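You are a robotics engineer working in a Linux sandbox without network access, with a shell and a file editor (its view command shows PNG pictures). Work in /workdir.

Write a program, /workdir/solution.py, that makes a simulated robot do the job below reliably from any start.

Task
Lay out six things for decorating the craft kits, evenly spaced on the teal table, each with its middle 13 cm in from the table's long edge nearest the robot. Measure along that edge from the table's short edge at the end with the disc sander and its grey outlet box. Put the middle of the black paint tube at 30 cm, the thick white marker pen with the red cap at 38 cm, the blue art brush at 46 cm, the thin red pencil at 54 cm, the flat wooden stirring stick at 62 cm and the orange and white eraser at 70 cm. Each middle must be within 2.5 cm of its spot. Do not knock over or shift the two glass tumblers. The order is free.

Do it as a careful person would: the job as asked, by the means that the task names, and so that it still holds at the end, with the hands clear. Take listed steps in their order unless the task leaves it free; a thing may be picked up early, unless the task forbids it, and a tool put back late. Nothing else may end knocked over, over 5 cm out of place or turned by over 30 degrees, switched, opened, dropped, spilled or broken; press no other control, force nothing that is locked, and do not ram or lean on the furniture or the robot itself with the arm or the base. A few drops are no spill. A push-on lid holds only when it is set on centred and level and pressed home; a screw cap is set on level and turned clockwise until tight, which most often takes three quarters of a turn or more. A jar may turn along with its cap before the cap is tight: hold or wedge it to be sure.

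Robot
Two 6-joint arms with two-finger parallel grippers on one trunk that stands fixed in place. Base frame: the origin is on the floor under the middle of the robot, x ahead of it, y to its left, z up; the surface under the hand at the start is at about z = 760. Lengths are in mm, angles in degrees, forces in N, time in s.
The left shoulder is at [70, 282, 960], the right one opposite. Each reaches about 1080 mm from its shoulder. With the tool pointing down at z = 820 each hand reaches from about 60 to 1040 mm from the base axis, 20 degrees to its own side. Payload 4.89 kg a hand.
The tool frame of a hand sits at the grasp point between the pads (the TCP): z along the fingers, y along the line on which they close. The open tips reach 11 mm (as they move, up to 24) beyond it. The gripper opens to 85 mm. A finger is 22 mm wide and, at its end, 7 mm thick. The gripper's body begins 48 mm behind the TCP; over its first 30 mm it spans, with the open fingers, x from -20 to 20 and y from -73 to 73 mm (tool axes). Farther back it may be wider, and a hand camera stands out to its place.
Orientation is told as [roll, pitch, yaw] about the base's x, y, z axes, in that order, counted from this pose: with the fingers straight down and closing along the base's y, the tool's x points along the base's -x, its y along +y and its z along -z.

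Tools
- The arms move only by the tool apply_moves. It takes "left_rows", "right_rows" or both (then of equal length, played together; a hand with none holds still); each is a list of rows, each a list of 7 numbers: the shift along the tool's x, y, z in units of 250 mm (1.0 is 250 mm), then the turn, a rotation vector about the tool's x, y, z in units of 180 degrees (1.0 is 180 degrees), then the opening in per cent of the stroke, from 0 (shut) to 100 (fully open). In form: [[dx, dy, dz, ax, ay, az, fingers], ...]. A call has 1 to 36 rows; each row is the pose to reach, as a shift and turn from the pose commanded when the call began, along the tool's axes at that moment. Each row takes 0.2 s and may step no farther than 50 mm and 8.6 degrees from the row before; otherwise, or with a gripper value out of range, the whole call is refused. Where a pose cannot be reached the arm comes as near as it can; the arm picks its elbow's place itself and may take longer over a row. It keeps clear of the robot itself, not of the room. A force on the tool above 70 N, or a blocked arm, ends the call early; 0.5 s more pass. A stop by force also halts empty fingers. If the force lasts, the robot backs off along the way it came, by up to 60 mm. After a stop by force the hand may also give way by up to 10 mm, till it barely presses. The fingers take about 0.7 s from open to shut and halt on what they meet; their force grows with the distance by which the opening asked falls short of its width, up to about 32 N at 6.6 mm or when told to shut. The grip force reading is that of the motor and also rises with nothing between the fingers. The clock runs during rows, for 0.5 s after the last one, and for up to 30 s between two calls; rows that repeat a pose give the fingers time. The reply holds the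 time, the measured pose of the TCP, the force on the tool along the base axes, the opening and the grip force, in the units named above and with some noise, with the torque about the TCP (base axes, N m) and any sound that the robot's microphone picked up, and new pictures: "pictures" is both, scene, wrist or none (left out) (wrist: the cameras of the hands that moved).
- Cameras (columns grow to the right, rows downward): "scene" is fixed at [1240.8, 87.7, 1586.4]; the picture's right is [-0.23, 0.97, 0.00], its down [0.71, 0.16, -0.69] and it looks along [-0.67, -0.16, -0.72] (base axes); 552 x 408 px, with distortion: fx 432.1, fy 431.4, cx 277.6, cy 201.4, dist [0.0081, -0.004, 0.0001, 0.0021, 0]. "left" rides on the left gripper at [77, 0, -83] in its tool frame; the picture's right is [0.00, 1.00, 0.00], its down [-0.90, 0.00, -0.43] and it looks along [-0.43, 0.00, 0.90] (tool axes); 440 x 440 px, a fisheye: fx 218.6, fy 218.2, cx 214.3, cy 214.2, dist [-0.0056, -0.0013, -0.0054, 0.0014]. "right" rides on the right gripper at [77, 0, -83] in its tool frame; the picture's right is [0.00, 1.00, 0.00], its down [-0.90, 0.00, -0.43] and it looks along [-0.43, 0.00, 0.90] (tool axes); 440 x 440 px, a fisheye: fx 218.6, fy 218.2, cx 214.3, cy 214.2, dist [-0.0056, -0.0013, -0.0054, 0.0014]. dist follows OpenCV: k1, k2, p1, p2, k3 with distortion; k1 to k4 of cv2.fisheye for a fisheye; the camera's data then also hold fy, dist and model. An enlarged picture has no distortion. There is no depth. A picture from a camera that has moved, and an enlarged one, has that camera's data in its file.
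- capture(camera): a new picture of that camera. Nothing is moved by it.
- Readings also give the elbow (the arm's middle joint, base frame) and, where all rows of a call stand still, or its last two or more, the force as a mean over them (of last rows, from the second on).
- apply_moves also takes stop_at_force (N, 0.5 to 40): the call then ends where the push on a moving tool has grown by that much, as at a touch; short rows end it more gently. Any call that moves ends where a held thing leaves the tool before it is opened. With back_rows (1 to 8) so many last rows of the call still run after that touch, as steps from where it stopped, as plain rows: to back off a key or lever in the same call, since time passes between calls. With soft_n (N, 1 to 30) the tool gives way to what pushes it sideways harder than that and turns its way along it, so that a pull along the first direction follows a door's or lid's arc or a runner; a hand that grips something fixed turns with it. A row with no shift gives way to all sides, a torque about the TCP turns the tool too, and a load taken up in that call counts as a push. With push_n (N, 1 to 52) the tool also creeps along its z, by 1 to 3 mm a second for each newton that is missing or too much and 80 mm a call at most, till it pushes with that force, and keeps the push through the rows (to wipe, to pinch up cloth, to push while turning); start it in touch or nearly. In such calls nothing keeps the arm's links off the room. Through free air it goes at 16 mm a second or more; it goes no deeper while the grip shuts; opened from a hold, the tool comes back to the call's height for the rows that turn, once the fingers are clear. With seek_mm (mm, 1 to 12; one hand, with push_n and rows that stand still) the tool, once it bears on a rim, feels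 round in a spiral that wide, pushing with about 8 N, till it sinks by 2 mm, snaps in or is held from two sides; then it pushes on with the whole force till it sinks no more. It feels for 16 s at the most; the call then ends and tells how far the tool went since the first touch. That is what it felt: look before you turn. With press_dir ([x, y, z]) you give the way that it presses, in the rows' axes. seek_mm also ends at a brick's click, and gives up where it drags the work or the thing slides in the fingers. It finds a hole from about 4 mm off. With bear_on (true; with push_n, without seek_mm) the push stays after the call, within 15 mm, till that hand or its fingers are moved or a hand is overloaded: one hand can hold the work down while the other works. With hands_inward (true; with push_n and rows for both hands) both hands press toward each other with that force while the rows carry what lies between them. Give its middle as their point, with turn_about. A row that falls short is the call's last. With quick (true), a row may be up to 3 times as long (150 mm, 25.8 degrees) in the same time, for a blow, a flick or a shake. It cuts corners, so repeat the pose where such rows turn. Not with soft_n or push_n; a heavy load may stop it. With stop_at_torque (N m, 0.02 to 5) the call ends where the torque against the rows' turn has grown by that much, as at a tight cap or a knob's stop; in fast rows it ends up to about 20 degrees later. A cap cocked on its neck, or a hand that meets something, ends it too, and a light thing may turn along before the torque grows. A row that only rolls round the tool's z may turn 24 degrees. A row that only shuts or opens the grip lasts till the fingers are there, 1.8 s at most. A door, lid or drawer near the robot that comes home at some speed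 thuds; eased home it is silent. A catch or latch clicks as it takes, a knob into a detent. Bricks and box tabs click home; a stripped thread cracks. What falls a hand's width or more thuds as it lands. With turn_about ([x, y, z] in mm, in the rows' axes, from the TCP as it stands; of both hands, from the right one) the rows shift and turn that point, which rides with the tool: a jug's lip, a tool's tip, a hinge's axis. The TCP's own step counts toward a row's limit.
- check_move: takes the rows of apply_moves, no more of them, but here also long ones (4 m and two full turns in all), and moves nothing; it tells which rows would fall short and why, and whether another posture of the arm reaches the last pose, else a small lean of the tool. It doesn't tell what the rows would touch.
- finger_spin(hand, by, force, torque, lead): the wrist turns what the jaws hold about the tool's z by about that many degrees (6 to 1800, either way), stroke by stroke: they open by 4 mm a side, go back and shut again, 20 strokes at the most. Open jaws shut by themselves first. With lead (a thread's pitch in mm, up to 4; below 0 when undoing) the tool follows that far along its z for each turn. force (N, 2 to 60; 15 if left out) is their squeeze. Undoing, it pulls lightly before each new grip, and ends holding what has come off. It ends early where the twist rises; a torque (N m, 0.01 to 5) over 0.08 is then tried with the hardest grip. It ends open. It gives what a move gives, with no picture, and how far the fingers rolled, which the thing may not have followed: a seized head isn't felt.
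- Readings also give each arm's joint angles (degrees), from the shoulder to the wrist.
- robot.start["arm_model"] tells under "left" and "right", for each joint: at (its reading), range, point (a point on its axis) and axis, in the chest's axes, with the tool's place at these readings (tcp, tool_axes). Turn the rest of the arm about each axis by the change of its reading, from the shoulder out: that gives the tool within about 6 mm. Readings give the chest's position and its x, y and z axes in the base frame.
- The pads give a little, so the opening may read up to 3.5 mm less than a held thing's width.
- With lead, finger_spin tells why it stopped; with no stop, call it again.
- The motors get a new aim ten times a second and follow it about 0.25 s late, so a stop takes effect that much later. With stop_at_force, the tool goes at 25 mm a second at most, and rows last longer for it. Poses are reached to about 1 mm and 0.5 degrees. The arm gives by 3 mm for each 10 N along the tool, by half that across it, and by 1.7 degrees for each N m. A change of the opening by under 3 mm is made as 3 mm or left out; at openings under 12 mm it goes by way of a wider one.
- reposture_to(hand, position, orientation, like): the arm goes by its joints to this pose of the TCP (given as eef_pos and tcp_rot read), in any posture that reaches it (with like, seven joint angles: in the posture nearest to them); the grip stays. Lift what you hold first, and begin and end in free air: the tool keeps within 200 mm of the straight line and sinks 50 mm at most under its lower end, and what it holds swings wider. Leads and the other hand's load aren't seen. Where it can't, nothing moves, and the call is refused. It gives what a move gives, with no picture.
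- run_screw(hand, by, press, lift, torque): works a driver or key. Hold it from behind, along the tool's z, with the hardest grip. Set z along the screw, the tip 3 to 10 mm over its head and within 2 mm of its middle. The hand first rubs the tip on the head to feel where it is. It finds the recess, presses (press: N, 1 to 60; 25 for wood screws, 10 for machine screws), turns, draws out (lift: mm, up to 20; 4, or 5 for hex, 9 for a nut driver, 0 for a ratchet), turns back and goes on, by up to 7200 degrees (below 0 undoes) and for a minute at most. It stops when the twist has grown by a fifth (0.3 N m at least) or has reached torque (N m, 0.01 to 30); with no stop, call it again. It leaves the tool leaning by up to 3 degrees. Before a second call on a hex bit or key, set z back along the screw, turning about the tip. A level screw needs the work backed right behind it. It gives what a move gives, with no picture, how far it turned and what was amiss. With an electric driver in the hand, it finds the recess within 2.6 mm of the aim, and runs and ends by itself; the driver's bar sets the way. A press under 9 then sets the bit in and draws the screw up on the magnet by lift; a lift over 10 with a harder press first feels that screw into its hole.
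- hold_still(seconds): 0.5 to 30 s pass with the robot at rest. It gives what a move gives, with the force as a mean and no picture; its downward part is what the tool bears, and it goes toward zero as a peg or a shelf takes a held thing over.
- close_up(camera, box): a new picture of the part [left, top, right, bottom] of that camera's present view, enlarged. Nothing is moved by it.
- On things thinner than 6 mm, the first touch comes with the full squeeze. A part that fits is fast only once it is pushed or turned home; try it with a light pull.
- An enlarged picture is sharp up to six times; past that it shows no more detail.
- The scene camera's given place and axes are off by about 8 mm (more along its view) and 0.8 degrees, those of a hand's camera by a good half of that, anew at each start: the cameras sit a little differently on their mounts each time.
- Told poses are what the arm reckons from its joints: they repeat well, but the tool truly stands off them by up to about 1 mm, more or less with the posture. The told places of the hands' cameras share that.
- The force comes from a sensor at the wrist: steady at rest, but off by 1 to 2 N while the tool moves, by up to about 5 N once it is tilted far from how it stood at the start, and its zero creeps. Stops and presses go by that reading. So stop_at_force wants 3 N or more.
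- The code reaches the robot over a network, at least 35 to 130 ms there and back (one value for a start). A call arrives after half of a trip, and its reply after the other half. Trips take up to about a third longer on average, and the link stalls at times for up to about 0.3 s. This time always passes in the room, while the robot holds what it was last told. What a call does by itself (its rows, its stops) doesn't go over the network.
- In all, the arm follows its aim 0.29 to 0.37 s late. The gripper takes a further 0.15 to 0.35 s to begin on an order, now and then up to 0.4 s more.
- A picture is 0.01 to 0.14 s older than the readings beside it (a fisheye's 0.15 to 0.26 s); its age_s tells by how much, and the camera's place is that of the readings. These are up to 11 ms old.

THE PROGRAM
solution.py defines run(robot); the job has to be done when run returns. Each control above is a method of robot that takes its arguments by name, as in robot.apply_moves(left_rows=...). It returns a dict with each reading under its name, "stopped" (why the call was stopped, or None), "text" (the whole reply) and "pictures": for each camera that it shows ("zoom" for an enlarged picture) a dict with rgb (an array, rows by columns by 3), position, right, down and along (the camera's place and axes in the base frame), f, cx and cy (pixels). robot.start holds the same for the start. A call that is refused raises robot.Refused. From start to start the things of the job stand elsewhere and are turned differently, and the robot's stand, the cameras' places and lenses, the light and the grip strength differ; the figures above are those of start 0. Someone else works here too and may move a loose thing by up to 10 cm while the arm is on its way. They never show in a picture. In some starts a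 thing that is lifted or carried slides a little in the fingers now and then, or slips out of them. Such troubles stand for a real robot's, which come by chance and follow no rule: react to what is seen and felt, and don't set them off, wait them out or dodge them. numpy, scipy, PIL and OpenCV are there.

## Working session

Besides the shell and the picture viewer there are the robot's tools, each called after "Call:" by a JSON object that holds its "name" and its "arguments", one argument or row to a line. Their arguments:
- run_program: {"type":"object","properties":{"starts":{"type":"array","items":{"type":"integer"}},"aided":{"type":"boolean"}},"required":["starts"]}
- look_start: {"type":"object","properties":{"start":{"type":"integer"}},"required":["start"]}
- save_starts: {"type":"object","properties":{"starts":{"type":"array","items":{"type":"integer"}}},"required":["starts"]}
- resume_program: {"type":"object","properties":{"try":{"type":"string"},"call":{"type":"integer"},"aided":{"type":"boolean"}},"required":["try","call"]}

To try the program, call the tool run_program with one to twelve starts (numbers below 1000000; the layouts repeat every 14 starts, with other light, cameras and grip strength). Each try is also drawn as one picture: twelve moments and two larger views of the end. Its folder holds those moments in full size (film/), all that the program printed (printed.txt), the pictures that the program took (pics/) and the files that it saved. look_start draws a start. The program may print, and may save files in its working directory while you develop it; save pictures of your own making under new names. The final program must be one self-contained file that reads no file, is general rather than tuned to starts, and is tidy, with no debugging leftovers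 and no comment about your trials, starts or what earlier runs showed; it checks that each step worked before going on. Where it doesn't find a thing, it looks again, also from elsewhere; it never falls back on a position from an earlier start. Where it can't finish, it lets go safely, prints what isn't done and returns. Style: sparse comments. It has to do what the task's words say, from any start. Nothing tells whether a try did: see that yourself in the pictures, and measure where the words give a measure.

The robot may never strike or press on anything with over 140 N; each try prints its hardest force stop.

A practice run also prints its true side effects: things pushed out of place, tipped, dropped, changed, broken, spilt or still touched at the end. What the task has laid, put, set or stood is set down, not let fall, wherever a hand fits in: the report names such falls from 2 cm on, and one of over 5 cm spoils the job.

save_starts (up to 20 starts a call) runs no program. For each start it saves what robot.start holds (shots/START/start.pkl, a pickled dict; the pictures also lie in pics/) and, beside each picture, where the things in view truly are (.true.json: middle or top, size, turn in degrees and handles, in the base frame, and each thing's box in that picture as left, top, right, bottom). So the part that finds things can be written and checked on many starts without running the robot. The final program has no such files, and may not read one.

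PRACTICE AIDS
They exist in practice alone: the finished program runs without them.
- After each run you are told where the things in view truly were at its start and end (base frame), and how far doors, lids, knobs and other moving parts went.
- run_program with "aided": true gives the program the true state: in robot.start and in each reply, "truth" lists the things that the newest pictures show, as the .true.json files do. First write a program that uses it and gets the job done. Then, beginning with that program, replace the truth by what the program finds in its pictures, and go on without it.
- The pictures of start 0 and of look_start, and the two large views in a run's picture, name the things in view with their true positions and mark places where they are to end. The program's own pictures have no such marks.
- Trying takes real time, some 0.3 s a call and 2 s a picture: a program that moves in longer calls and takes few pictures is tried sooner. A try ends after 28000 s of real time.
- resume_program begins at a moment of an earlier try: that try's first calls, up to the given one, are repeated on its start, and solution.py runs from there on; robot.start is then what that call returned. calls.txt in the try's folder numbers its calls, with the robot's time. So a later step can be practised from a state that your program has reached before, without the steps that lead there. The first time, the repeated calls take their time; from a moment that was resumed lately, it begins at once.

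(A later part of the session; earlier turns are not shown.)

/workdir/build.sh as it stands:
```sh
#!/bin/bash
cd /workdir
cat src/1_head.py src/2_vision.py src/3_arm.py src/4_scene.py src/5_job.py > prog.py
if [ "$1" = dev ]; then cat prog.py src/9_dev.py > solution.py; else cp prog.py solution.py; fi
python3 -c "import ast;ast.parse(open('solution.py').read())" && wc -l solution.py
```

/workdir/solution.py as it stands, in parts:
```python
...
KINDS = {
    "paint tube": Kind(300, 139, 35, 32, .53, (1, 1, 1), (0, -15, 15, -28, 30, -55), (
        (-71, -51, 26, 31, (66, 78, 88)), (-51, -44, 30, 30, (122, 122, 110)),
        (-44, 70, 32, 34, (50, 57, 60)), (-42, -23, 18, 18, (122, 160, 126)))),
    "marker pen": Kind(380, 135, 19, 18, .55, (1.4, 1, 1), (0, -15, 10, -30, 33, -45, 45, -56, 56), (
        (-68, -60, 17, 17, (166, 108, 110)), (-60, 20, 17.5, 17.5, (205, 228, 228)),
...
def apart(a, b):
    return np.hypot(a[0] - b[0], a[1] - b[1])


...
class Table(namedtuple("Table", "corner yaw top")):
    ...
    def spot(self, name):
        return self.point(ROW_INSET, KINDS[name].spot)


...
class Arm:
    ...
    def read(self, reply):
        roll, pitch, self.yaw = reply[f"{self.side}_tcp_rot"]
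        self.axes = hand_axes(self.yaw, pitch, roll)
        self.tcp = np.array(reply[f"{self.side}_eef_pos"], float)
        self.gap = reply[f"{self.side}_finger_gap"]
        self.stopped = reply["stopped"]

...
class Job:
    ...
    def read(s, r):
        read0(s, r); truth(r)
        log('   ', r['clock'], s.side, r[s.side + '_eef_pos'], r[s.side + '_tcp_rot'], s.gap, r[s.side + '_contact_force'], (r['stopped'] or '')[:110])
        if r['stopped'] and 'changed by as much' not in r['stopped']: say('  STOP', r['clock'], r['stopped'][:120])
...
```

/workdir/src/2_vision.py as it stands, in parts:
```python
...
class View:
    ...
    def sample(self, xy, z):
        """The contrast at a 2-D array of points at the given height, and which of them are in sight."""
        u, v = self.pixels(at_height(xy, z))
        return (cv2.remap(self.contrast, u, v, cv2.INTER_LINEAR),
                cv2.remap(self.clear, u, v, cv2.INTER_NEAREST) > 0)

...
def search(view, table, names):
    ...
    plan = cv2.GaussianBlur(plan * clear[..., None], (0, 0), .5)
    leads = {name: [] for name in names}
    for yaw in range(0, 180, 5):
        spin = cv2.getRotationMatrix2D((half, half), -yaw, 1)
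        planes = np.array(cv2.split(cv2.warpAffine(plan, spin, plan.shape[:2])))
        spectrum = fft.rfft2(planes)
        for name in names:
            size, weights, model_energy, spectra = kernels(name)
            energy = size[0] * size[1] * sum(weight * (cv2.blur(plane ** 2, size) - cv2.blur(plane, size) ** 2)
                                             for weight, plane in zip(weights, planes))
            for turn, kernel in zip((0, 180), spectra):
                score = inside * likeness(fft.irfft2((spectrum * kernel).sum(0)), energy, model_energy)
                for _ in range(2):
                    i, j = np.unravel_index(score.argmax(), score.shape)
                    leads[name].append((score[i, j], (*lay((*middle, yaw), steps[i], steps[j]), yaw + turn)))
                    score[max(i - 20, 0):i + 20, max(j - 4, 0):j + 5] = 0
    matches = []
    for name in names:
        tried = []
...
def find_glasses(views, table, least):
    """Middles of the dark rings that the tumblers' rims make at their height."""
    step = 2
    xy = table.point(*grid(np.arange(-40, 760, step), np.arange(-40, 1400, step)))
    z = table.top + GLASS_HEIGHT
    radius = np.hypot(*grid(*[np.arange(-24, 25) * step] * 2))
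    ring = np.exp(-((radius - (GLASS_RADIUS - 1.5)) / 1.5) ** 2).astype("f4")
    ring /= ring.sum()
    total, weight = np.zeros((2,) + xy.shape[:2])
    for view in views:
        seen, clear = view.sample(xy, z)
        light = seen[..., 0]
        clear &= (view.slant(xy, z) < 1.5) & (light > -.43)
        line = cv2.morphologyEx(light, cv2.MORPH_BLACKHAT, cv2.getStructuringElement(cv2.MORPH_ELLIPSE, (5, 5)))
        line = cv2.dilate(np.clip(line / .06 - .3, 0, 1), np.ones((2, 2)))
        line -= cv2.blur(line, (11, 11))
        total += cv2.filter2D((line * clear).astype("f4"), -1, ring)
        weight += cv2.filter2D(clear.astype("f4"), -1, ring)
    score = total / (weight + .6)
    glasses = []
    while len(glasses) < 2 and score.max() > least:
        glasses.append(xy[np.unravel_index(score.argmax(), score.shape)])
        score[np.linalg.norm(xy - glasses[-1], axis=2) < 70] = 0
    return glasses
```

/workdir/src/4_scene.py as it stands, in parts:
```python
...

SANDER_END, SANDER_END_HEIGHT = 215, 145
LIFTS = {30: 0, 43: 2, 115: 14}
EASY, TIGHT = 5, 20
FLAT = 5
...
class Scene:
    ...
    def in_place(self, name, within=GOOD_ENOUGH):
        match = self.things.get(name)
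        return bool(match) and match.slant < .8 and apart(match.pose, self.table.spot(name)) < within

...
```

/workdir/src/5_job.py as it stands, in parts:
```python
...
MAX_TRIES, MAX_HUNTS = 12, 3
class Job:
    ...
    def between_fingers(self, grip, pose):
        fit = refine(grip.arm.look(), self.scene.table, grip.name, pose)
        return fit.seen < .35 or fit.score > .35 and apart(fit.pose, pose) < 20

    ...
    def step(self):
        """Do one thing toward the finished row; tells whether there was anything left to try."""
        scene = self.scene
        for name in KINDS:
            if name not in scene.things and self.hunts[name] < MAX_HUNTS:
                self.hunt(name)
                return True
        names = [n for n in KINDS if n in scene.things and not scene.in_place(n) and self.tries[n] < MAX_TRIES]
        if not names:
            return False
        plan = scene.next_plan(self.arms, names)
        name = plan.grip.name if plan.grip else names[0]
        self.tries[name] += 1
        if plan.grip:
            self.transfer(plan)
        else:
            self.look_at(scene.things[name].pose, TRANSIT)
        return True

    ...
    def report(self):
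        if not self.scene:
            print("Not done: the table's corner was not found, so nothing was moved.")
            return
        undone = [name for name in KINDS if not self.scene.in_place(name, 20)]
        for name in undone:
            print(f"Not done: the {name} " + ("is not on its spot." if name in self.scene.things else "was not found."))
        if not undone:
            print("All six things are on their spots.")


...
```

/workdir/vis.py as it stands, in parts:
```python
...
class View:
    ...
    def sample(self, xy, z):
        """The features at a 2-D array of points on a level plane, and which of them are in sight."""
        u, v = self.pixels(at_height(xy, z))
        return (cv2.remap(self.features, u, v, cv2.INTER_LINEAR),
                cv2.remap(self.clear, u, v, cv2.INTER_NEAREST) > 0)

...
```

```bash
cd /workdir && ./build.sh && (python3 -m pyflakes solution.py 2>&1 | head); awk 'length>110{print FILENAME":"FNR": "length}' solution.py; grep -n "#" solution.py; python3 - <<'E'
import ast,re
src=open('solution.py').read(); t=ast.parse(src)
names=[n.name for n in ast.walk(t) if isinstance(n,(ast.FunctionDef,ast.ClassDef))]
for n in t.body:
    if isinstance(n,ast.Assign):
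        names+=[x.id for x in ast.walk(n.targets[0]) if isinstance(x,ast.Name)]
print('used once:',[n for n in names if len(re.findall(r'\b'+n+r'\b',src))<2])
E
grep -n "low marker" runs/013_start44/log.txt; grep -h "low " runs/013_*/log.txt | awk '{print $2, $(NF-2), $NF}' | sort -k2 -n | head -12
```

```text
891 solution.py
python3.13: No module named pyflakes
solution.py:317: 111
solution.py:373: 112
solution.py:834: 111
solution.py:879: 120
21:# sure: the match score that counts as found. holds: where along it to grip, best first.
22:# parts: (from, to, width at from, width at to, colour) along the thing.
97:# ---------------------------------------------------------------- seeing
273:    # The worst part counts as much as the whole, so that half a likeness does not pass.
386:# ---------------------------------------------------------------- moving
515:# ---------------------------------------------------------------- planning
604:        # Upright pads ride over a flat thing; leaning, their corners catch its edges.
684:# ---------------------------------------------------------------- the job
764:        # A high touch is at first taken for a blocked finger; if it recurs, the thing lies on something.
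used once: []
78:  low marker pen [ 36.2   5.  -22.9] score 0.30 seen 0.34
103:  low marker pen [-0.3 -0.2 -0.3] score 0.69 seen 0.79
133:  low marker pen [-0.4  0.2 -0.3] score 0.70 seen 0.80
stirring 0.08 0.83
stirring 0.10 0.82
eraser 0.18 0.86
marker 0.30 0.34
paint 0.40 0.81
paint 0.45 0.76
paint 0.45 0.78
paint 0.45 0.79
paint 0.45 0.82
paint 0.46 0.74
paint 0.46 0.76
paint 0.46 0.77
```

View /workdir/runs/013_start46/film.png

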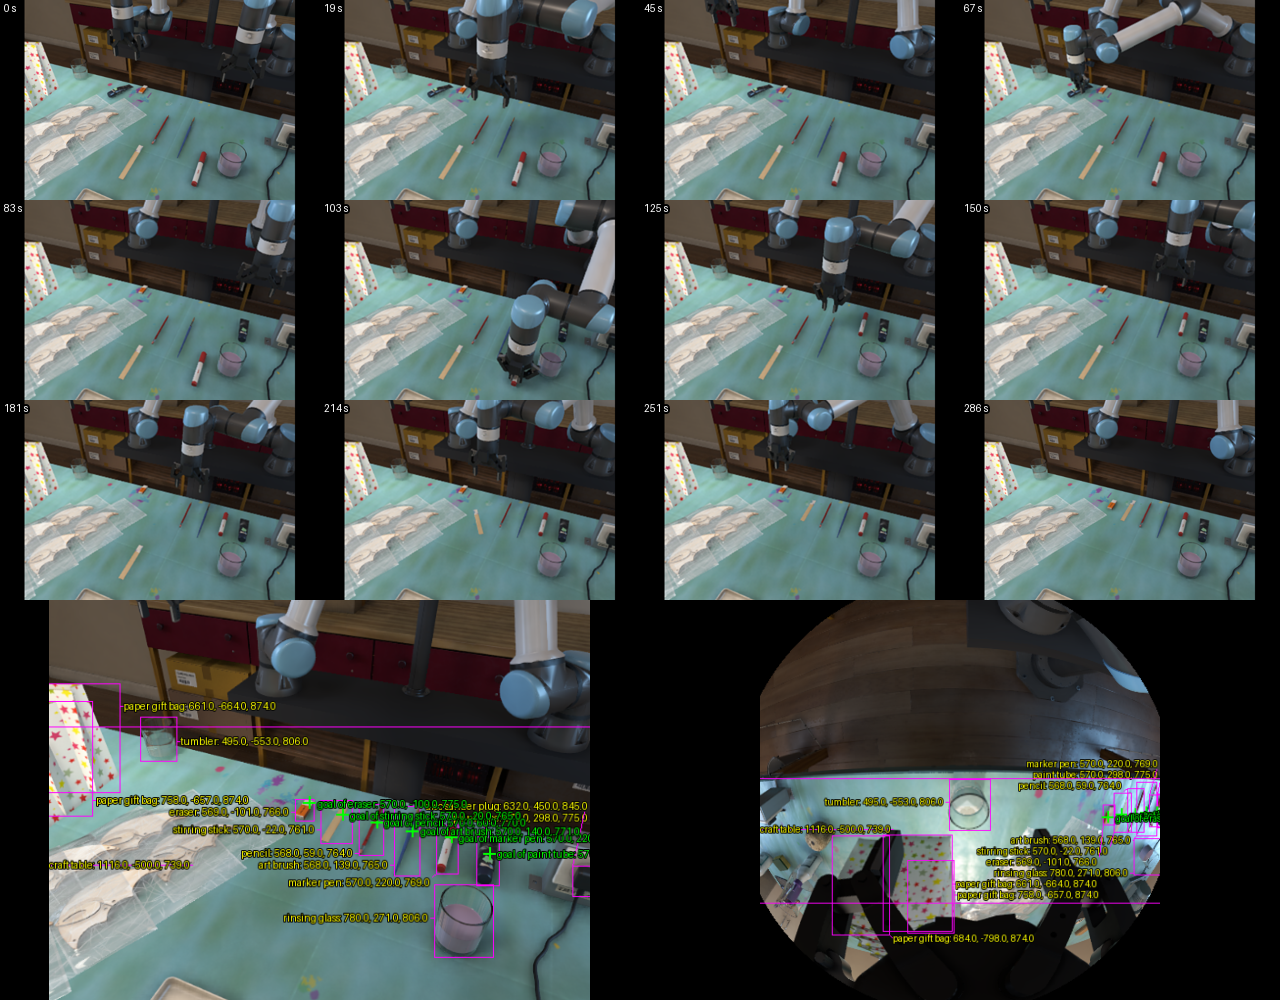

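```bash
cd /workdir && python3 - <<'E'
def sub(f,a,b):
    s=open(f).read(); assert a in s,(f,a); open(f,'w').write(s.replace(a,b))
sub('src/5_job.py',"return fit.seen < .35 or fit.score > .35 and apart(fit.pose, pose) < 20","return apart(fit.pose, pose) < 20 and (fit.seen < .35 or fit.score > .35)")
sub('src/5_job.py',"""        names = [n for n in KINDS if n in scene.things and not scene.in_place(n) and self.tries[n] < MAX_TRIES]
""","""        names = [n for n in KINDS
                 if n in scene.things and not scene.in_place(n) and self.tries[n] < MAX_TRIES]
""")
sub('src/5_job.py',"""            print(f"Not done: the {name} " + ("is not on its spot." if name in self.scene.things else "was not found."))
""","""            trouble = "is not on its spot" if name in self.scene.things else "was not found"
            print(f"Not done: the {name} {trouble}.")
""")
sub('src/2_vision.py',"""            energy = size[0] * size[1] * sum(weight * (cv2.blur(plane ** 2, size) - cv2.blur(plane, size) ** 2)
                                             for weight, plane in zip(weights, planes))
""","""            spreads = [cv2.blur(plane ** 2, size) - cv2.blur(plane, size) ** 2 for plane in planes]
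            energy = size[0] * size[1] * sum(weight * spread for weight, spread in zip(weights, spreads))
""")
sub('src/2_vision.py',"""        line = cv2.morphologyEx(light, cv2.MORPH_BLACKHAT, cv2.getStructuringElement(cv2.MORPH_ELLIPSE, (5, 5)))
""","""        line = cv2.morphologyEx(light, cv2.MORPH_BLACKHAT, disc)
""")
sub('src/2_vision.py',"""    ring /= ring.sum()
""","""    ring /= ring.sum()
    disc = cv2.getStructuringElement(cv2.MORPH_ELLIPSE, (5, 5))
""")
sub('src/4_scene.py',"SANDER_END, SANDER_END_HEIGHT = 215, 145\nLIFTS = {30: 0, 43: 2, 115: 14}\n","SANDER_END, SANDER_END_HEIGHT = 215, 145  # the table's end with the outlet box and the cord\nLIFTS = {30: 0, 43: 2, 115: 14}  # carrying heights and their costs\n")
sub('src/2_vision.py',"at a 2-D array of points at the given height,","at a 2-D array of points on a level plane,")
E
./build.sh && awk 'length>110{print FILENAME":"FNR": "length}' solution.py; grep -n -i "open(\|truth\|pickle\|trial\|start [0-9]" solution.py; md5sum solution.py; cp solution.py final_v1.py
```

```text
894 solution.py
a82bcaff051b250826896353317b89e3  solution.py
```

Call:
{"name": "run_program", "arguments": {
  "starts": [1400,2101,2802,3503,4204,4905,5606,6307,7008,7709,8410,9111]
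}}

```text
start 1400: the program ran to its end; ended at 283 s after 166 calls; force stops 0; side effects: none; picture: runs/014_start1400/film.png
truly, at the start (base frame, mm): paint tube middle [429.0, -290.0, 775.0], turned 160.0 degrees; craft table middle [1016.0, -500.0, 739.0], turned 90.0 degrees; marker pen middle [645.0, 202.0, 769.0], turned -180.0 degrees; art brush middle [537.0, 89.0, 765.0], turned 180.0 degrees; pencil middle [586.0, -25.0, 764.0], turned 180.0 degrees; stirring stick middle [772.0, -57.0, 761.0], turned 180.0 degrees; eraser middle [375.0, -129.0, 766.0], turned -180.0 degrees; tumbler middle [470.0, -610.0, 806.0], turned -113.0 degrees; rinsing glass middle [771.0, 333.0, 806.0], turned 64.0 degrees; disc sander plug middle [532.0, 450.0, 845.0], turned 90.0 degrees; disc sander cord middle [693.0, 422.0, 768.0]; craft kit in cellophane middle [635.0, -231.0, 765.0], turned 66.0 degrees; craft kit in cellophane middle [654.0, -358.0, 768.0], turned 68.0 degrees; sanding disc middle [1035.0, 390.0, 865.0], turned to 0.0 degrees (shut 0.0, open 360.0)
truly, at the end (base frame, mm): paint tube middle [473.0, 299.0, 775.0], turned 180.0 degrees; craft table middle [1016.0, -500.0, 739.0], turned 90.0 degrees; marker pen middle [472.0, 220.0, 769.0], turned -180.0 degrees; art brush middle [471.0, 140.0, 765.0], turned -180.0 degrees; pencil middle [470.0, 58.0, 764.0], turned -180.0 degrees; stirring stick middle [472.0, -20.0, 761.0], turned 180.0 degrees; eraser middle [470.0, -100.0, 766.0], turned -180.0 degrees; tumbler middle [470.0, -610.0, 806.0], turned -113.0 degrees; rinsing glass middle [771.0, 333.0, 806.0], turned 64.0 degrees; paper gift bag middle [561.0, -664.0, 874.0]; disc sander plug middle [532.0,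 450.0, 845.0], turned 90.0 degrees; paper gift bag middle [658.0, -657.0, 874.0]; paper gift bag middle [584.0, -798.0, 874.0]; paper gift bag middle [658.0, -790.0, 874.0]; paper gift bag middle [737.0, -659.0, 874.0]
truly, parts that move: sanding disc turns from 0 (shut) to 360 (open) degrees: 0 at the start, 0 to 0 on the way, 0 at the end; sander switch turns from 8 (shut) to -8 (open) degrees: 8 at the start, 8 to 8 on the way, 8 at the end
All six things are on their spots.

start 2101: the program ran to its end; ended at 285 s after 167 calls; force stops 0; side effects: none; picture: runs/014_start2101/film.png
truly, at the start (base frame, mm): paint tube middle [479.0, -290.0, 775.0], turned 160.0 degrees; craft table middle [1066.0, -500.0, 739.0], turned 90.0 degrees; marker pen middle [685.0, 290.0, 769.0], turned -180.0 degrees; art brush middle [749.0, 140.0, 765.0], turned 180.0 degrees; pencil middle [762.0, 78.0, 764.0], turned 180.0 degrees; stirring stick middle [753.0, -1.0, 761.0], turned 180.0 degrees; eraser middle [417.0, -216.0, 766.0], turned -180.0 degrees; tumbler middle [435.0, -563.0, 806.0], turned -57.0 degrees; rinsing glass middle [896.0, 515.0, 806.0], turned 15.0 degrees; disc sander plug middle [582.0, 450.0, 845.0], turned 90.0 degrees; craft kit in cellophane middle [685.0, -231.0, 765.0], turned 66.0 degrees; disc sander cord middle [743.0, 422.0, 768.0]; craft kit in cellophane middle [704.0, -358.0, 768.0], turned 68.0 degrees; craft kit in cellophane middle [841.0, -277.0, 771.0], turned 66.0 degrees
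truly, at the end (base frame, mm): paint tube middle [520.0, 300.0, 775.0], turned -179.0 degrees; craft table middle [1066.0, -500.0, 739.0], turned 90.0 degrees; marker pen middle [520.0, 222.0, 769.0], turned 180.0 degrees; art brush middle [521.0, 140.0, 765.0], turned -180.0 degrees; pencil middle [520.0, 60.0, 764.0], turned 180.0 degrees; stirring stick middle [520.0, -21.0, 761.0], turned -180.0 degrees; eraser middle [519.0, -99.0, 766.0], turned -180.0 degrees; tumbler middle [435.0, -563.0, 806.0], turned -57.0 degrees; rinsing glass middle [896.0, 515.0, 806.0], turned 15.0 degrees; paper gift bag middle [611.0, -664.0, 874.0]; disc sander plug middle [582.0, 450.0, 845.0], turned 90.0 degrees; paper gift bag middle [708.0, -657.0, 874.0]; paper gift bag middle [634.0, -798.0, 874.0]
truly, parts that move: sanding disc turns from 0 (shut) to 360 (open) degrees: 0 at the start, 0 to 0 on the way, 0 at the end; sander switch turns from 8 (shut) to -8 (open) degrees: 8 at the start, 8 to 8 on the way, 8 at the end
All six things are on their spots.

start 2802: the program ran to its end; ended at 287 s after 169 calls; force stops 0; side effects: none; picture: runs/014_start2802/film.png
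truly, at the start (base frame, mm): paint tube middle [479.0, -340.0, 775.0], turned 160.0 degrees; craft table middle [1066.0, -550.0, 739.0], turned 90.0 degrees; marker pen middle [786.0, 147.0, 769.0], turned -180.0 degrees; art brush middle [713.0, 105.0, 765.0], turned -180.0 degrees; pencil middle [555.0, -40.0, 764.0], turned -180.0 degrees; stirring stick middle [746.0, -70.0, 761.0], turned -180.0 degrees; eraser middle [471.0, -211.0, 766.0], turned -180.0 degrees; tumbler middle [505.0, -610.0, 806.0], turned -89.0 degrees; rinsing glass middle [886.0, 464.0, 806.0], turned 157.0 degrees; craft kit in cellophane middle [685.0, -281.0, 765.0], turned 66.0 degrees; craft kit in cellophane middle [704.0, -408.0, 768.0], turned 68.0 degrees; craft kit in cellophane middle [841.0, -327.0, 771.0], turned 66.0 degrees; disc sander plug middle [582.0, 400.0, 845.0], turned 90.0 degrees; craft kit in cellophane middle [827.0, -470.0, 773.0], turned 75.0 degrees; disc sander cord middle [743.0, 372.0, 768.0]; craft kit in cellophane middle [1018.0, -403.0, 774.0], turned 63.0 degrees
truly, at the end (base frame, mm): paint tube middle [524.0, 247.0, 775.0], turned -180.0 degrees; craft table middle [1066.0, -550.0, 739.0], turned 90.0 degrees; marker pen middle [521.0, 170.0, 769.0], turned 180.0 degrees; art brush middle [521.0, 87.0, 765.0], turned -180.0 degrees; pencil middle [521.0, 7.0, 764.0], turned -180.0 degrees; stirring stick middle [521.0, -73.0, 761.0], turned 180.0 degrees; eraser middle [520.0, -153.0, 766.0], turned -180.0 degrees; tumbler middle [505.0, -610.0, 806.0], turned -89.0 degrees; rinsing glass middle [886.0, 464.0, 806.0], turned 157.0 degrees; paper gift bag middle [612.0, -714.0, 874.0]; disc sander plug middle [582.0, 400.0, 845.0],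 turned 90.0 degrees; paper gift bag middle [708.0, -706.0, 874.0]; paper gift bag middle [634.0, -847.0, 874.0]
truly, parts that move: sander switch turns from 8 (shut) to -8 (open) degrees: 8 at the start, 8 to 8 on the way, 8 at the end; sanding disc turns from 0 (shut) to 360 (open) degrees: 0 at the start, 0 to 0 on the way, 0 at the end
All six things are on their spots.

start 3503: the program ran to its end; ended at 286 s after 169 calls; force stops 0; side effects: none; picture: runs/014_start3503/film.png
truly, at the start (base frame, mm): paint tube middle [429.0, -290.0, 775.0], turned 160.0 degrees; craft table middle [1016.0, -500.0, 739.0], turned 90.0 degrees; marker pen middle [606.0, 185.0, 769.0], turned -180.0 degrees; art brush middle [696.0, 112.0, 765.0], turned 180.0 degrees; pencil middle [804.0, 21.0, 764.0], turned 180.0 degrees; stirring stick middle [752.0, -41.0, 761.0], turned 180.0 degrees; eraser middle [370.0, -216.0, 766.0], turned 180.0 degrees; tumbler middle [437.0, -557.0, 806.0], turned -48.0 degrees; rinsing glass middle [620.0, 337.0, 806.0], turned 69.0 degrees; disc sander plug middle [532.0, 450.0, 845.0], turned 90.0 degrees; disc sander cord middle [693.0, 422.0, 768.0]; craft kit in cellophane middle [635.0, -231.0, 765.0], turned 66.0 degrees; craft kit in cellophane middle [654.0, -358.0, 768.0], turned 68.0 degrees; craft kit in cellophane middle [791.0, -277.0, 771.0], turned 66.0 degrees
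truly, at the end (base frame, mm): paint tube middle [472.0, 301.0, 775.0], turned 179.0 degrees; craft table middle [1016.0, -500.0, 739.0], turned 90.0 degrees; marker pen middle [472.0, 223.0, 769.0], turned 180.0 degrees; art brush middle [467.0, 142.0, 765.0], turned 180.0 degrees; pencil middle [470.0, 60.0, 764.0], turned 180.0 degrees; stirring stick middle [470.0, -19.0, 761.0], turned -180.0 degrees; eraser middle [466.0, -99.0, 766.0], turned 180.0 degrees; tumbler middle [437.0, -557.0, 806.0], turned -48.0 degrees; rinsing glass middle [620.0, 337.0, 806.0], turned 69.0 degrees; paper gift bag middle [561.0, -664.0, 874.0]; disc sander plug middle [532.0, 450.0, 845.0], turned 90.0 degrees; paper gift bag middle [658.0, -657.0, 874.0]; paper gift bag middle [584.0, -798.0, 874.0]; paper gift bag middle [658.0, -790.0, 874.0]; paper gift bag middle [737.0, -659.0, 874.0]
truly, parts that move: sander switch turns from 8 (shut) to -8 (open) degrees: 8 at the start, 8 to 8 on the way, 8 at the end; kitchen scale tare button slides from 0 (shut) to 2 (open) mm: -0 at the start, -0 to -0 on the way, -0 at the end
All six things are on their spots.

start 4204: the program ran to its end; ended at 247 s after 151 calls; force stops 0; side effects: none; picture: runs/014_start4204/film.png
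truly, at the start (base frame, mm): paint tube middle [529.0, -290.0, 775.0], turned 160.0 degrees; craft table middle [1116.0, -500.0, 739.0], turned 90.0 degrees; marker pen middle [817.0, 183.0, 769.0], turned -180.0 degrees; art brush middle [689.0, 99.0, 765.0], turned -180.0 degrees; pencil middle [693.0, -8.0, 764.0], turned -180.0 degrees; stirring stick middle [876.0, -43.0, 761.0], turned -180.0 degrees; eraser middle [478.0, -191.0, 766.0], turned -180.0 degrees; tumbler middle [495.0, -553.0, 806.0], turned -79.0 degrees; rinsing glass middle [780.0, 271.0, 806.0], turned 24.0 degrees; craft kit in cellophane middle [735.0, -231.0, 765.0], turned 66.0 degrees; disc sander plug middle [632.0, 450.0, 845.0], turned 90.0 degrees; craft kit in cellophane middle [754.0, -358.0, 768.0], turned 68.0 degrees; craft kit in cellophane middle [891.0, -277.0, 771.0], turned 66.0 degrees; craft kit in cellophane middle [877.0, -420.0, 773.0], turned 75.0 degrees; paper gift bag middle [758.0, -656.0, 874.0]; disc sander cord middle [793.0, 422.0, 768.0]
truly, at the end (base frame, mm): paint tube middle [573.0, 298.0, 775.0], turned 179.0 degrees; craft table middle [1116.0, -500.0, 739.0], turned 90.0 degrees; marker pen middle [569.0, 220.0, 769.0], turned 180.0 degrees; art brush middle [569.0, 138.0, 765.0], turned -180.0 degrees; pencil middle [569.0, 57.0, 764.0], turned -180.0 degrees; stirring stick middle [569.0, -21.0, 761.0], turned 180.0 degrees; eraser middle [569.0, -102.0, 766.0], turned -180.0 degrees; tumbler middle [495.0, -553.0, 806.0], turned -79.0 degrees; rinsing glass middle [780.0, 271.0, 806.0], turned 24.0 degrees; paper gift bag middle [662.0, -664.0, 874.0]; disc sander plug middle [632.0, 450.0, 845.0], turned 90.0 degrees; paper gift bag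 middle [684.0, -797.0, 874.0]; paper gift bag middle [758.0, -656.0, 874.0]
truly, parts that move: sanding disc turns from 0 (shut) to 360 (open) degrees: 0 at the start, 0 to 0 on the way, 0 at the end; sander switch turns from 8 (shut) to -8 (open) degrees: 8 at the start, 8 to 8 on the way, 8 at the end
All six things are on their spots.

start 4905: the program ran to its end; ended at 283 s after 167 calls; force stops 0; side effects: none; picture: runs/014_start4905/film.png
truly, at the start (base frame, mm): paint tube middle [429.0, -290.0, 775.0], turned 160.0 degrees; craft table middle [1016.0, -500.0, 739.0], turned 90.0 degrees; marker pen middle [690.0, 267.0, 769.0], turned -180.0 degrees; art brush middle [741.0, 198.0, 765.0], turned 180.0 degrees; pencil middle [662.0, 4.0, 764.0], turned 180.0 degrees; stirring stick middle [731.0, -73.0, 761.0], turned 180.0 degrees; eraser middle [368.0, -177.0, 766.0], turned 180.0 degrees; tumbler middle [405.0, -603.0, 806.0], turned -148.0 degrees; rinsing glass middle [839.0, 277.0, 806.0], turned -68.0 degrees; disc sander plug middle [532.0, 450.0, 845.0], turned 90.0 degrees; disc sander cord middle [693.0, 422.0, 768.0]; craft kit in cellophane middle [635.0, -231.0, 765.0], turned 66.0 degrees; craft kit in cellophane middle [654.0, -358.0, 768.0], turned 68.0 degrees; craft kit in cellophane middle [791.0, -277.0, 771.0], turned 66.0 degrees; sander switch middle [1010.0, 513.0, 816.0], turned to 8.0 degrees (shut 8.0, open -8.0); kitchen scale middle [1020.0, 130.0, 769.0], turned 94.0 degrees
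truly, at the end (base frame, mm): paint tube middle [473.0, 305.0, 775.0], turned -180.0 degrees; craft table middle [1016.0, -500.0, 739.0], turned 90.0 degrees; marker pen middle [473.0, 226.0, 769.0], turned -180.0 degrees; art brush middle [472.0, 145.0, 765.0], turned 180.0 degrees; pencil middle [471.0, 66.0, 764.0], turned 180.0 degrees; stirring stick middle [472.0, -16.0, 761.0], turned -179.0 degrees; eraser middle [471.0, -94.0, 766.0], turned -180.0 degrees; tumbler middle [405.0, -603.0, 806.0], turned -148.0 degrees; rinsing glass middle [839.0, 277.0, 806.0], turned -68.0 degrees; paper gift bag middle [561.0, -664.0, 874.0]; disc sander plug middle [532.0, 450.0, 845.0], turned 90.0 degrees; paper gift bag middle [658.0, -657.0, 874.0]; paper gift bag middle [584.0, -798.0, 874.0]; paper gift bag middle [658.0, -790.0, 874.0]; paper gift bag middle [737.0, -659.0, 874.0]
truly, parts that move: sander switch turns from 8 (shut) to -8 (open) degrees: 8 at the start, 8 to 8 on the way, 8 at the end; kitchen scale tare button slides from 0 (shut) to 2 (open) mm: -0 at the start, -0 to -0 on the way, -0 at the end
All six things are on their spots.

start 5606: the program ran to its end; ended at 274 s after 151 calls; force stops 0; side effects: none; picture: runs/014_start5606/film.png
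truly, at the start (base frame, mm): paint tube middle [479.0, -290.0, 775.0], turned 160.0 degrees; craft table middle [1066.0, -500.0, 739.0], turned 90.0 degrees; marker pen middle [751.0, 146.0, 769.0], turned -180.0 degrees; art brush middle [675.0, 105.0, 765.0], turned 180.0 degrees; pencil middle [801.0, 68.0, 764.0], turned 180.0 degrees; stirring stick middle [841.0, 12.0, 761.0], turned 180.0 degrees; eraser middle [457.0, -95.0, 766.0], turned -180.0 degrees; tumbler middle [473.0, -629.0, 806.0], turned 66.0 degrees; rinsing glass middle [897.0, 239.0, 806.0], turned 95.0 degrees; disc sander plug middle [582.0, 450.0, 845.0], turned 90.0 degrees; disc sander cord middle [743.0, 422.0, 768.0]; craft kit in cellophane middle [685.0, -231.0, 765.0], turned 66.0 degrees; craft kit in cellophane middle [704.0, -358.0, 768.0], turned 68.0 degrees
truly, at the end (base frame, mm): paint tube middle [517.0, 300.0, 775.0], turned -178.0 degrees; craft table middle [1066.0, -500.0, 739.0], turned 90.0 degrees; marker pen middle [522.0, 222.0, 769.0], turned -180.0 degrees; art brush middle [520.0, 140.0, 765.0], turned -180.0 degrees; pencil middle [522.0, 62.0, 764.0], turned -180.0 degrees; stirring stick middle [521.0, -20.0, 761.0], turned -180.0 degrees; eraser middle [520.0, -100.0, 766.0], turned -180.0 degrees; tumbler middle [473.0, -629.0, 806.0], turned 66.0 degrees; rinsing glass middle [897.0, 239.0, 806.0], turned 95.0 degrees; paper gift bag middle [611.0, -664.0, 874.0]; disc sander plug middle [582.0, 450.0, 845.0], turned 90.0 degrees; paper gift bag middle [708.0, -657.0, 874.0]; paper gift bag middle [634.0, -798.0, 874.0]
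truly, parts that move: sanding disc turns from 0 (shut) to 360 (open) degrees: 0 at the start, 0 to 0 on the way, 0 at the end; sander switch turns from 8 (shut) to -8 (open) degrees: 8 at the start, 8 to 8 on the way, 8 at the end; kitchen scale tare button slides from 0 (shut) to 2 (open) mm: -0 at the start, -0 to -0 on the way, -0 at the end
All six things are on their spots.

start 6307: the program ran to its end; ended at 306 s after 171 calls; force stops 0; side effects: none; picture: runs/014_start6307/film.png
truly, at the start (base frame, mm): paint tube middle [529.0, -340.0, 775.0], turned 160.0 degrees; craft table middle [1116.0, -550.0, 739.0], turned 90.0 degrees; marker pen middle [798.0, 121.0, 769.0], turned -180.0 degrees; art brush middle [863.0, 90.0, 765.0], turned -180.0 degrees; pencil middle [873.0, 50.0, 764.0], turned -180.0 degrees; stirring stick middle [841.0, -94.0, 761.0], turned -180.0 degrees; eraser middle [501.0, -125.0, 766.0], turned -180.0 degrees; tumbler middle [485.0, -474.0, 806.0], turned -56.0 degrees; rinsing glass middle [873.0, 274.0, 806.0], turned 142.0 degrees; disc sander plug middle [632.0, 400.0, 845.0], turned 90.0 degrees; disc sander cord middle [793.0, 372.0, 768.0]; craft kit in cellophane middle [735.0, -281.0, 765.0], turned 66.0 degrees; craft kit in cellophane middle [754.0, -408.0, 768.0], turned 68.0 degrees; craft kit in cellophane middle [891.0, -327.0, 771.0], turned 66.0 degrees; craft kit in cellophane middle [877.0, -470.0, 773.0], turned 75.0 degrees
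truly, at the end (base frame, mm): 
truly, parts that move: sander switch turns from 8 (shut) to -8 (open) degrees: 8 at the start, 8 to 8 on the way, 8 at the end; kitchen scale tare button slides from 0 (shut) to 2 (open) mm: -0 at the start, -0 to -0 on the way, -0 at the end; sanding disc turns from 0 (shut) to 360 (open) degrees: 0 at the start, 0 to 0 on the way, 0 at the end
All six things are on their spots.

start 7008: the program ran to its end; ended at 270 s after 154 calls; force stops 0; side effects: none; picture: runs/014_start7008/film.png
truly, at the start (base frame, mm): paint tube middle [529.0, -340.0, 775.0], turned 160.0 degrees; craft table middle [1116.0, -550.0, 739.0], turned 90.0 degrees; marker pen middle [780.0, 203.0, 769.0], turned -180.0 degrees; art brush middle [637.0, 54.0, 765.0], turned -180.0 degrees; pencil middle [710.0, -84.0, 764.0], turned -180.0 degrees; stirring stick middle [787.0, -121.0, 761.0], turned -180.0 degrees; eraser middle [485.0, -199.0, 766.0], turned -180.0 degrees; tumbler middle [525.0, -573.0, 806.0], turned 45.0 degrees; rinsing glass middle [827.0, 285.0, 806.0], turned -80.0 degrees; disc sander plug middle [632.0, 400.0, 845.0], turned 90.0 degrees; disc sander cord middle [793.0, 372.0, 768.0]; craft kit in cellophane middle [735.0, -281.0, 765.0], turned 66.0 degrees; craft kit in cellophane middle [754.0, -408.0, 768.0], turned 68.0 degrees; craft kit in cellophane middle [891.0, -327.0, 771.0], turned 66.0 degrees; craft kit in cellophane middle [877.0, -470.0, 773.0], turned 75.0 degrees; paper gift bag middle [662.0, -714.0, 874.0]
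truly, at the end (base frame, mm): paint tube middle [564.0, 250.0, 775.0], turned -180.0 degrees; craft table middle [1116.0, -550.0, 739.0], turned 90.0 degrees; marker pen middle [569.0, 171.0, 769.0], turned -179.0 degrees; art brush middle [568.0, 89.0, 765.0], turned -180.0 degrees; pencil middle [569.0, 9.0, 764.0], turned -179.0 degrees; stirring stick middle [571.0, -71.0, 761.0], turned 180.0 degrees; eraser middle [569.0, -150.0, 766.0], turned -179.0 degrees; tumbler middle [525.0, -573.0, 806.0], turned 45.0 degrees; rinsing glass middle [827.0, 285.0, 806.0], turned -80.0 degrees; paper gift bag middle [662.0, -714.0, 874.0]; disc sander plug middle [632.0, 400.0, 845.0], turned 90.0 degrees
truly, parts that move: sander switch turns from 8 (shut) to -8 (open) degrees: 8 at the start, 8 to 8 on the way, 8 at the end
All six things are on their spots.

start 7709: the program ran to its end; ended at 271 s after 153 calls; force stops 0; side effects: none; picture: runs/014_start7709/film.png
truly, at the start (base frame, mm): paint tube middle [429.0, -340.0, 775.0], turned 160.0 degrees; craft table middle [1016.0, -550.0, 739.0], turned 90.0 degrees; marker pen middle [676.0, 210.0, 769.0], turned -180.0 degrees; art brush middle [676.0, 88.0, 765.0], turned 180.0 degrees; pencil middle [604.0, -59.0, 764.0], turned 180.0 degrees; stirring stick middle [632.0, -103.0, 761.0], turned 180.0 degrees; eraser middle [372.0, -157.0, 766.0], turned 180.0 degrees; tumbler middle [438.0, -624.0, 806.0], turned 37.0 degrees; rinsing glass middle [817.0, 263.0, 806.0], turned 131.0 degrees; craft kit in cellophane middle [635.0, -281.0, 765.0], turned 66.0 degrees; disc sander plug middle [532.0, 400.0, 845.0], turned 90.0 degrees; disc sander cord middle [693.0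, 372.0, 768.0]; craft kit in cellophane middle [654.0, -408.0, 768.0], turned 68.0 degrees; craft kit in cellophane middle [791.0, -327.0, 771.0], turned 66.0 degrees; craft kit in cellophane middle [777.0, -470.0, 773.0], turned 75.0 degrees
truly, at the end (base frame, mm): paint tube middle [466.0, 250.0, 775.0], turned -179.0 degrees; craft table middle [1016.0, -550.0, 739.0], turned 90.0 degrees; marker pen middle [471.0, 170.0, 769.0], turned -179.0 degrees; art brush middle [473.0, 90.0, 765.0], turned -180.0 degrees; pencil middle [473.0, 9.0, 764.0], turned -180.0 degrees; stirring stick middle [474.0, -71.0, 761.0], turned -180.0 degrees; eraser middle [472.0, -151.0, 766.0], turned -180.0 degrees; tumbler middle [438.0, -624.0, 806.0], turned 37.0 degrees; rinsing glass middle [817.0, 263.0, 806.0], turned 131.0 degrees; paper gift bag middle [561.0, -714.0, 874.0]; disc sander plug middle [532.0, 400.0, 845.0], turned 90.0 degrees; paper gift bag middle [658.0, -707.0, 874.0]; paper gift bag middle [584.0, -848.0, 874.0]; paper gift bag middle [737.0, -709.0, 874.0]; paper gift bag middle [658.0, -840.0, 874.0]; craft kit in cellophane middle [654.0, -408.0, 768.0], turned 68.0 degrees
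truly, parts that move: sander switch turns from 8 (shut) to -8 (open) degrees: 8 at the start, 8 to 8 on the way, 8 at the end; kitchen scale tare button slides from 0 (shut) to 2 (open) mm: -0 at the start, -0 to -0 on the way, -0 at the end
All six things are on their spots.

start 8410: the program ran to its end; ended at 278 s after 168 calls; force stops 0; side effects: none; picture: runs/014_start8410/film.png
truly, at the start (base frame, mm): paint tube middle [479.0, -340.0, 775.0], turned 160.0 degrees; craft table middle [1066.0, -550.0, 739.0], turned 90.0 degrees; marker pen middle [571.0, 120.0, 769.0], turned -180.0 degrees; art brush middle [644.0, 87.0, 765.0], turned 180.0 degrees; pencil middle [778.0, -1.0, 764.0], turned 180.0 degrees; stirring stick middle [805.0, -35.0, 761.0], turned 180.0 degrees; eraser middle [426.0, -228.0, 766.0], turned -180.0 degrees; tumbler middle [503.0, -633.0, 806.0], turned -156.0 degrees; rinsing glass middle [702.0, 240.0, 806.0], turned -169.0 degrees; disc sander plug middle [582.0, 400.0, 845.0], turned 90.0 degrees; disc sander cord middle [743.0, 372.0, 768.0]; craft kit in cellophane middle [685.0, -281.0, 765.0], turned 66.0 degrees; craft kit in cellophane middle [704.0, -408.0, 768.0], turned 68.0 degrees
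truly, at the end (base frame, mm): paint tube middle [522.0, 250.0, 775.0], turned 179.0 degrees; craft table middle [1066.0, -550.0, 739.0], turned 90.0 degrees; marker pen middle [524.0, 172.0, 769.0], turned -179.0 degrees; art brush middle [523.0, 91.0, 765.0], turned 180.0 degrees; pencil middle [524.0, 11.0, 764.0], turned 180.0 degrees; stirring stick middle [523.0, -70.0, 761.0], turned 179.0 degrees; eraser middle [519.0, -148.0, 766.0], turned 180.0 degrees; tumbler middle [503.0, -633.0, 806.0], turned -156.0 degrees; rinsing glass middle [702.0, 240.0, 806.0], turned -169.0 degrees; paper gift bag middle [611.0, -714.0, 874.0]; disc sander plug middle [582.0, 400.0, 845.0], turned 90.0 degrees; paper gift bag middle [708.0, -707.0, 874.0]; paper gift bag middle [634.0, -848.0, 874.0]
truly, parts that move: sander switch turns from 8 (shut) to -8 (open) degrees: 8 at the start, 8 to 8 on the way, 8 at the end; kitchen scale tare button slides from 0 (shut) to 2 (open) mm: -0 at the start, -0 to -0 on the way, -0 at the end
All six things are on their spots.

start 9111: the program ran to its end; ended at 256 s after 152 calls; force stops 0; side effects: none; picture: runs/014_start9111/film.png
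truly, at the start (base frame, mm): paint tube middle [479.0, -240.0, 775.0], turned 160.0 degrees; craft table middle [1066.0, -450.0, 739.0], turned 90.0 degrees; marker pen middle [561.0, 216.0, 769.0], turned -180.0 degrees; art brush middle [671.0, 185.0, 765.0], turned 180.0 degrees; pencil middle [834.0, 151.0, 764.0], turned 180.0 degrees; stirring stick middle [768.0, 49.0, 761.0], turned 180.0 degrees; eraser middle [450.0, -117.0, 766.0], turned -180.0 degrees; tumbler middle [499.0, -501.0, 806.0], turned -13.0 degrees; rinsing glass middle [771.0, 579.0, 806.0], turned 29.0 degrees; disc sander plug middle [582.0, 500.0, 845.0], turned 90.0 degrees; craft kit in cellophane middle [685.0, -181.0, 765.0], turned 66.0 degrees; craft kit in cellophane middle [704.0, -308.0, 768.0], turned 68.0 degrees; disc sander cord middle [743.0, 472.0, 768.0]; craft kit in cellophane middle [841.0, -227.0, 771.0], turned 66.0 degrees
truly, at the end (base frame, mm): paint tube middle [523.0, 347.0, 775.0], turned -179.0 degrees; craft table middle [1066.0, -450.0, 739.0], turned 90.0 degrees; marker pen middle [522.0, 267.0, 769.0], turned 180.0 degrees; art brush middle [522.0, 186.0, 765.0], turned -180.0 degrees; pencil middle [521.0, 107.0, 764.0], turned -180.0 degrees; stirring stick middle [523.0, 26.0, 761.0], turned -179.0 degrees; eraser middle [522.0, -53.0, 766.0], turned 180.0 degrees; tumbler middle [499.0, -501.0, 806.0], turned -13.0 degrees; rinsing glass middle [771.0, 579.0, 806.0], turned 29.0 degrees; paper gift bag middle [611.0, -614.0, 874.0]; disc sander plug middle [582.0, 500.0, 845.0], turned 90.0 degrees; paper gift bag middle [634.0, -748.0, 874.0]; paper gift bag middle [708.0, -607.0, 874.0]; paper gift bag middle [708.0, -740.0, 874.0]
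truly, parts that move: sander switch turns from 8 (shut) to -8 (open) degrees: 8 at the start, 8 to 8 on the way, 8 at the end; sanding disc turns from 0 (shut) to 360 (open) degrees: 0 at the start, 0 to 0 on the way, 0 at the end; kitchen scale tare button slides from 0 (shut) to 2 (open) mm: -0 at the start, -0 to -0 on the way, -0 at the end
All six things are on their spots.
```

View /workdir/runs/014_start6307/film.png

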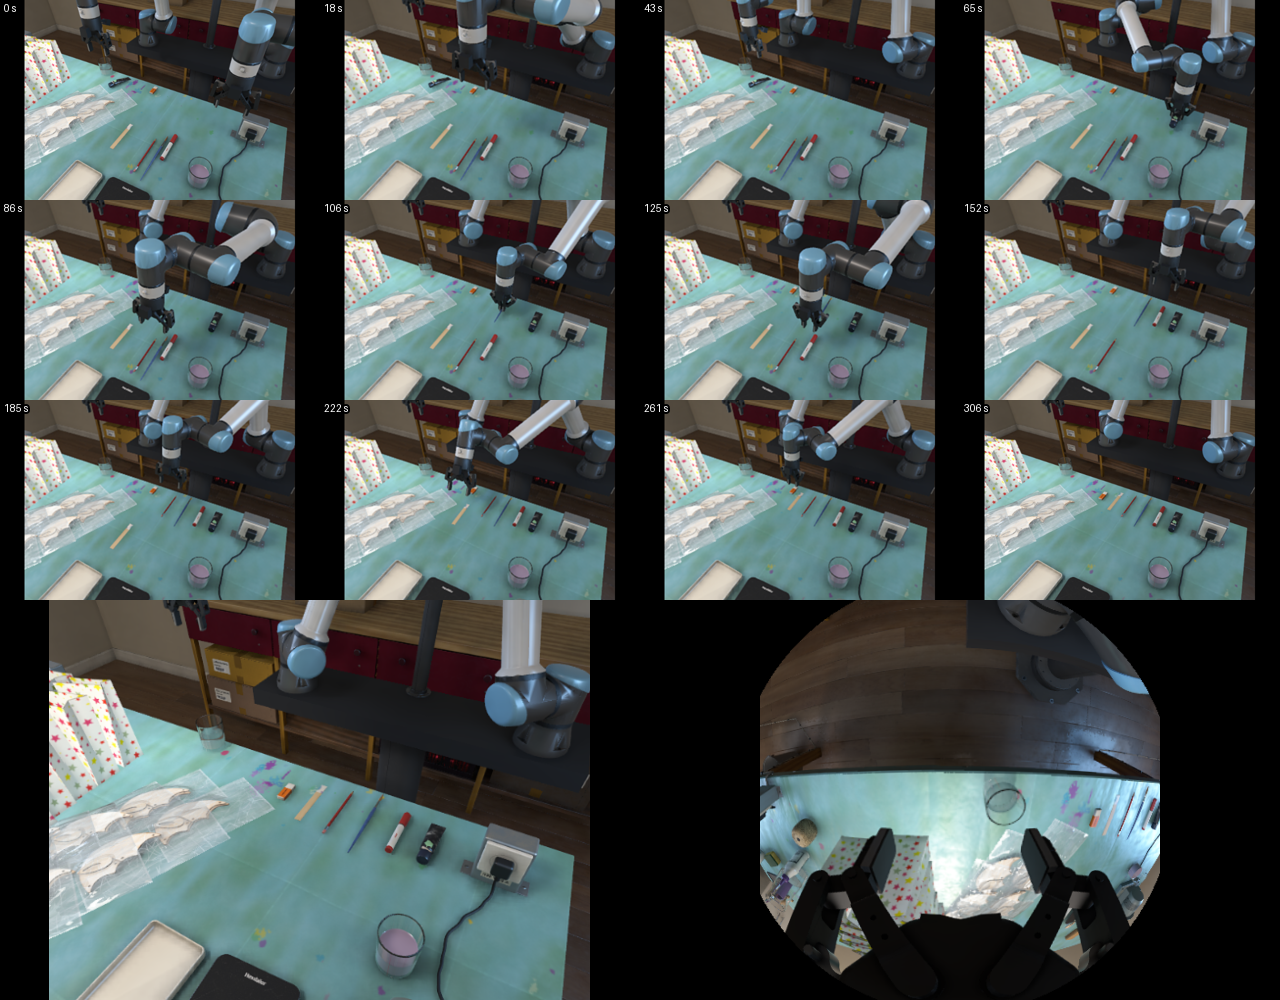

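```bash
cd /workdir && ls runs/014_start6307 runs/014_start6307/film; ls runs/014_start6307/pics | tail -8; sed -n '55,75p' runs/014_start6307/calls.txt | cut -c1-220; tail -8 runs/014_start6307/calls.txt | cut -c1-220; grep -c "left the tool" runs/014_*/calls.txt
```

```text
runs/014_start6307:
calls.txt
film
film.png
pics
printed.txt
solution.py

runs/014_start6307/film:
00_0s.png
01_18s.png
02_43s.png
03_65s.png
04_86s.png
05_106s.png
06_125s.png
07_152s.png
08_185s.png
09_222s.png
10_261s.png
11_306s.png
181_left.json
181_left.png
192_left.json
192_left.png
196_right.json
196_right.png
201_left.json
201_left.png
55 102.2 s apply_moves
56 103.6 s apply_moves
57 106.3 s apply_moves
58 108.9 s apply_moves
59 110.7 s apply_moves
60 112.0 s apply_moves
61 113.2 s apply_moves
62 114.8 s apply_moves
63 116.0 s apply_moves
64 116.1 s capture
65 118.1 s apply_moves
66 120.0 s apply_moves
67 121.2 s apply_moves
68 121.3 s capture
69 123.0 s apply_moves
70 125.1 s apply_moves
71 130.1 s apply_moves
72 133.5 s apply_moves
73 134.5 s apply_moves
74 134.6 s capture
75 136.6 s apply_moves
164 289.7 s apply_moves
165 289.8 s capture
166 292.1 s apply_moves
167 295.5 s apply_moves
168 299.4 s apply_moves
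169 299.5 s capture
170 302.9 s apply_moves
171 305.9 s apply_moves
runs/014_start1400/calls.txt:0
runs/014_start2101/calls.txt:0
runs/014_start2802/calls.txt:0
runs/014_start3503/calls.txt:0
runs/014_start4204/calls.txt:0
runs/014_start4905/calls.txt:0
runs/014_start5606/calls.txt:0
runs/014_start6307/calls.txt:0
runs/014_start7008/calls.txt:0
runs/014_start7709/calls.txt:0
runs/014_start8410/calls.txt:0
runs/014_start9111/calls.txt:0
```

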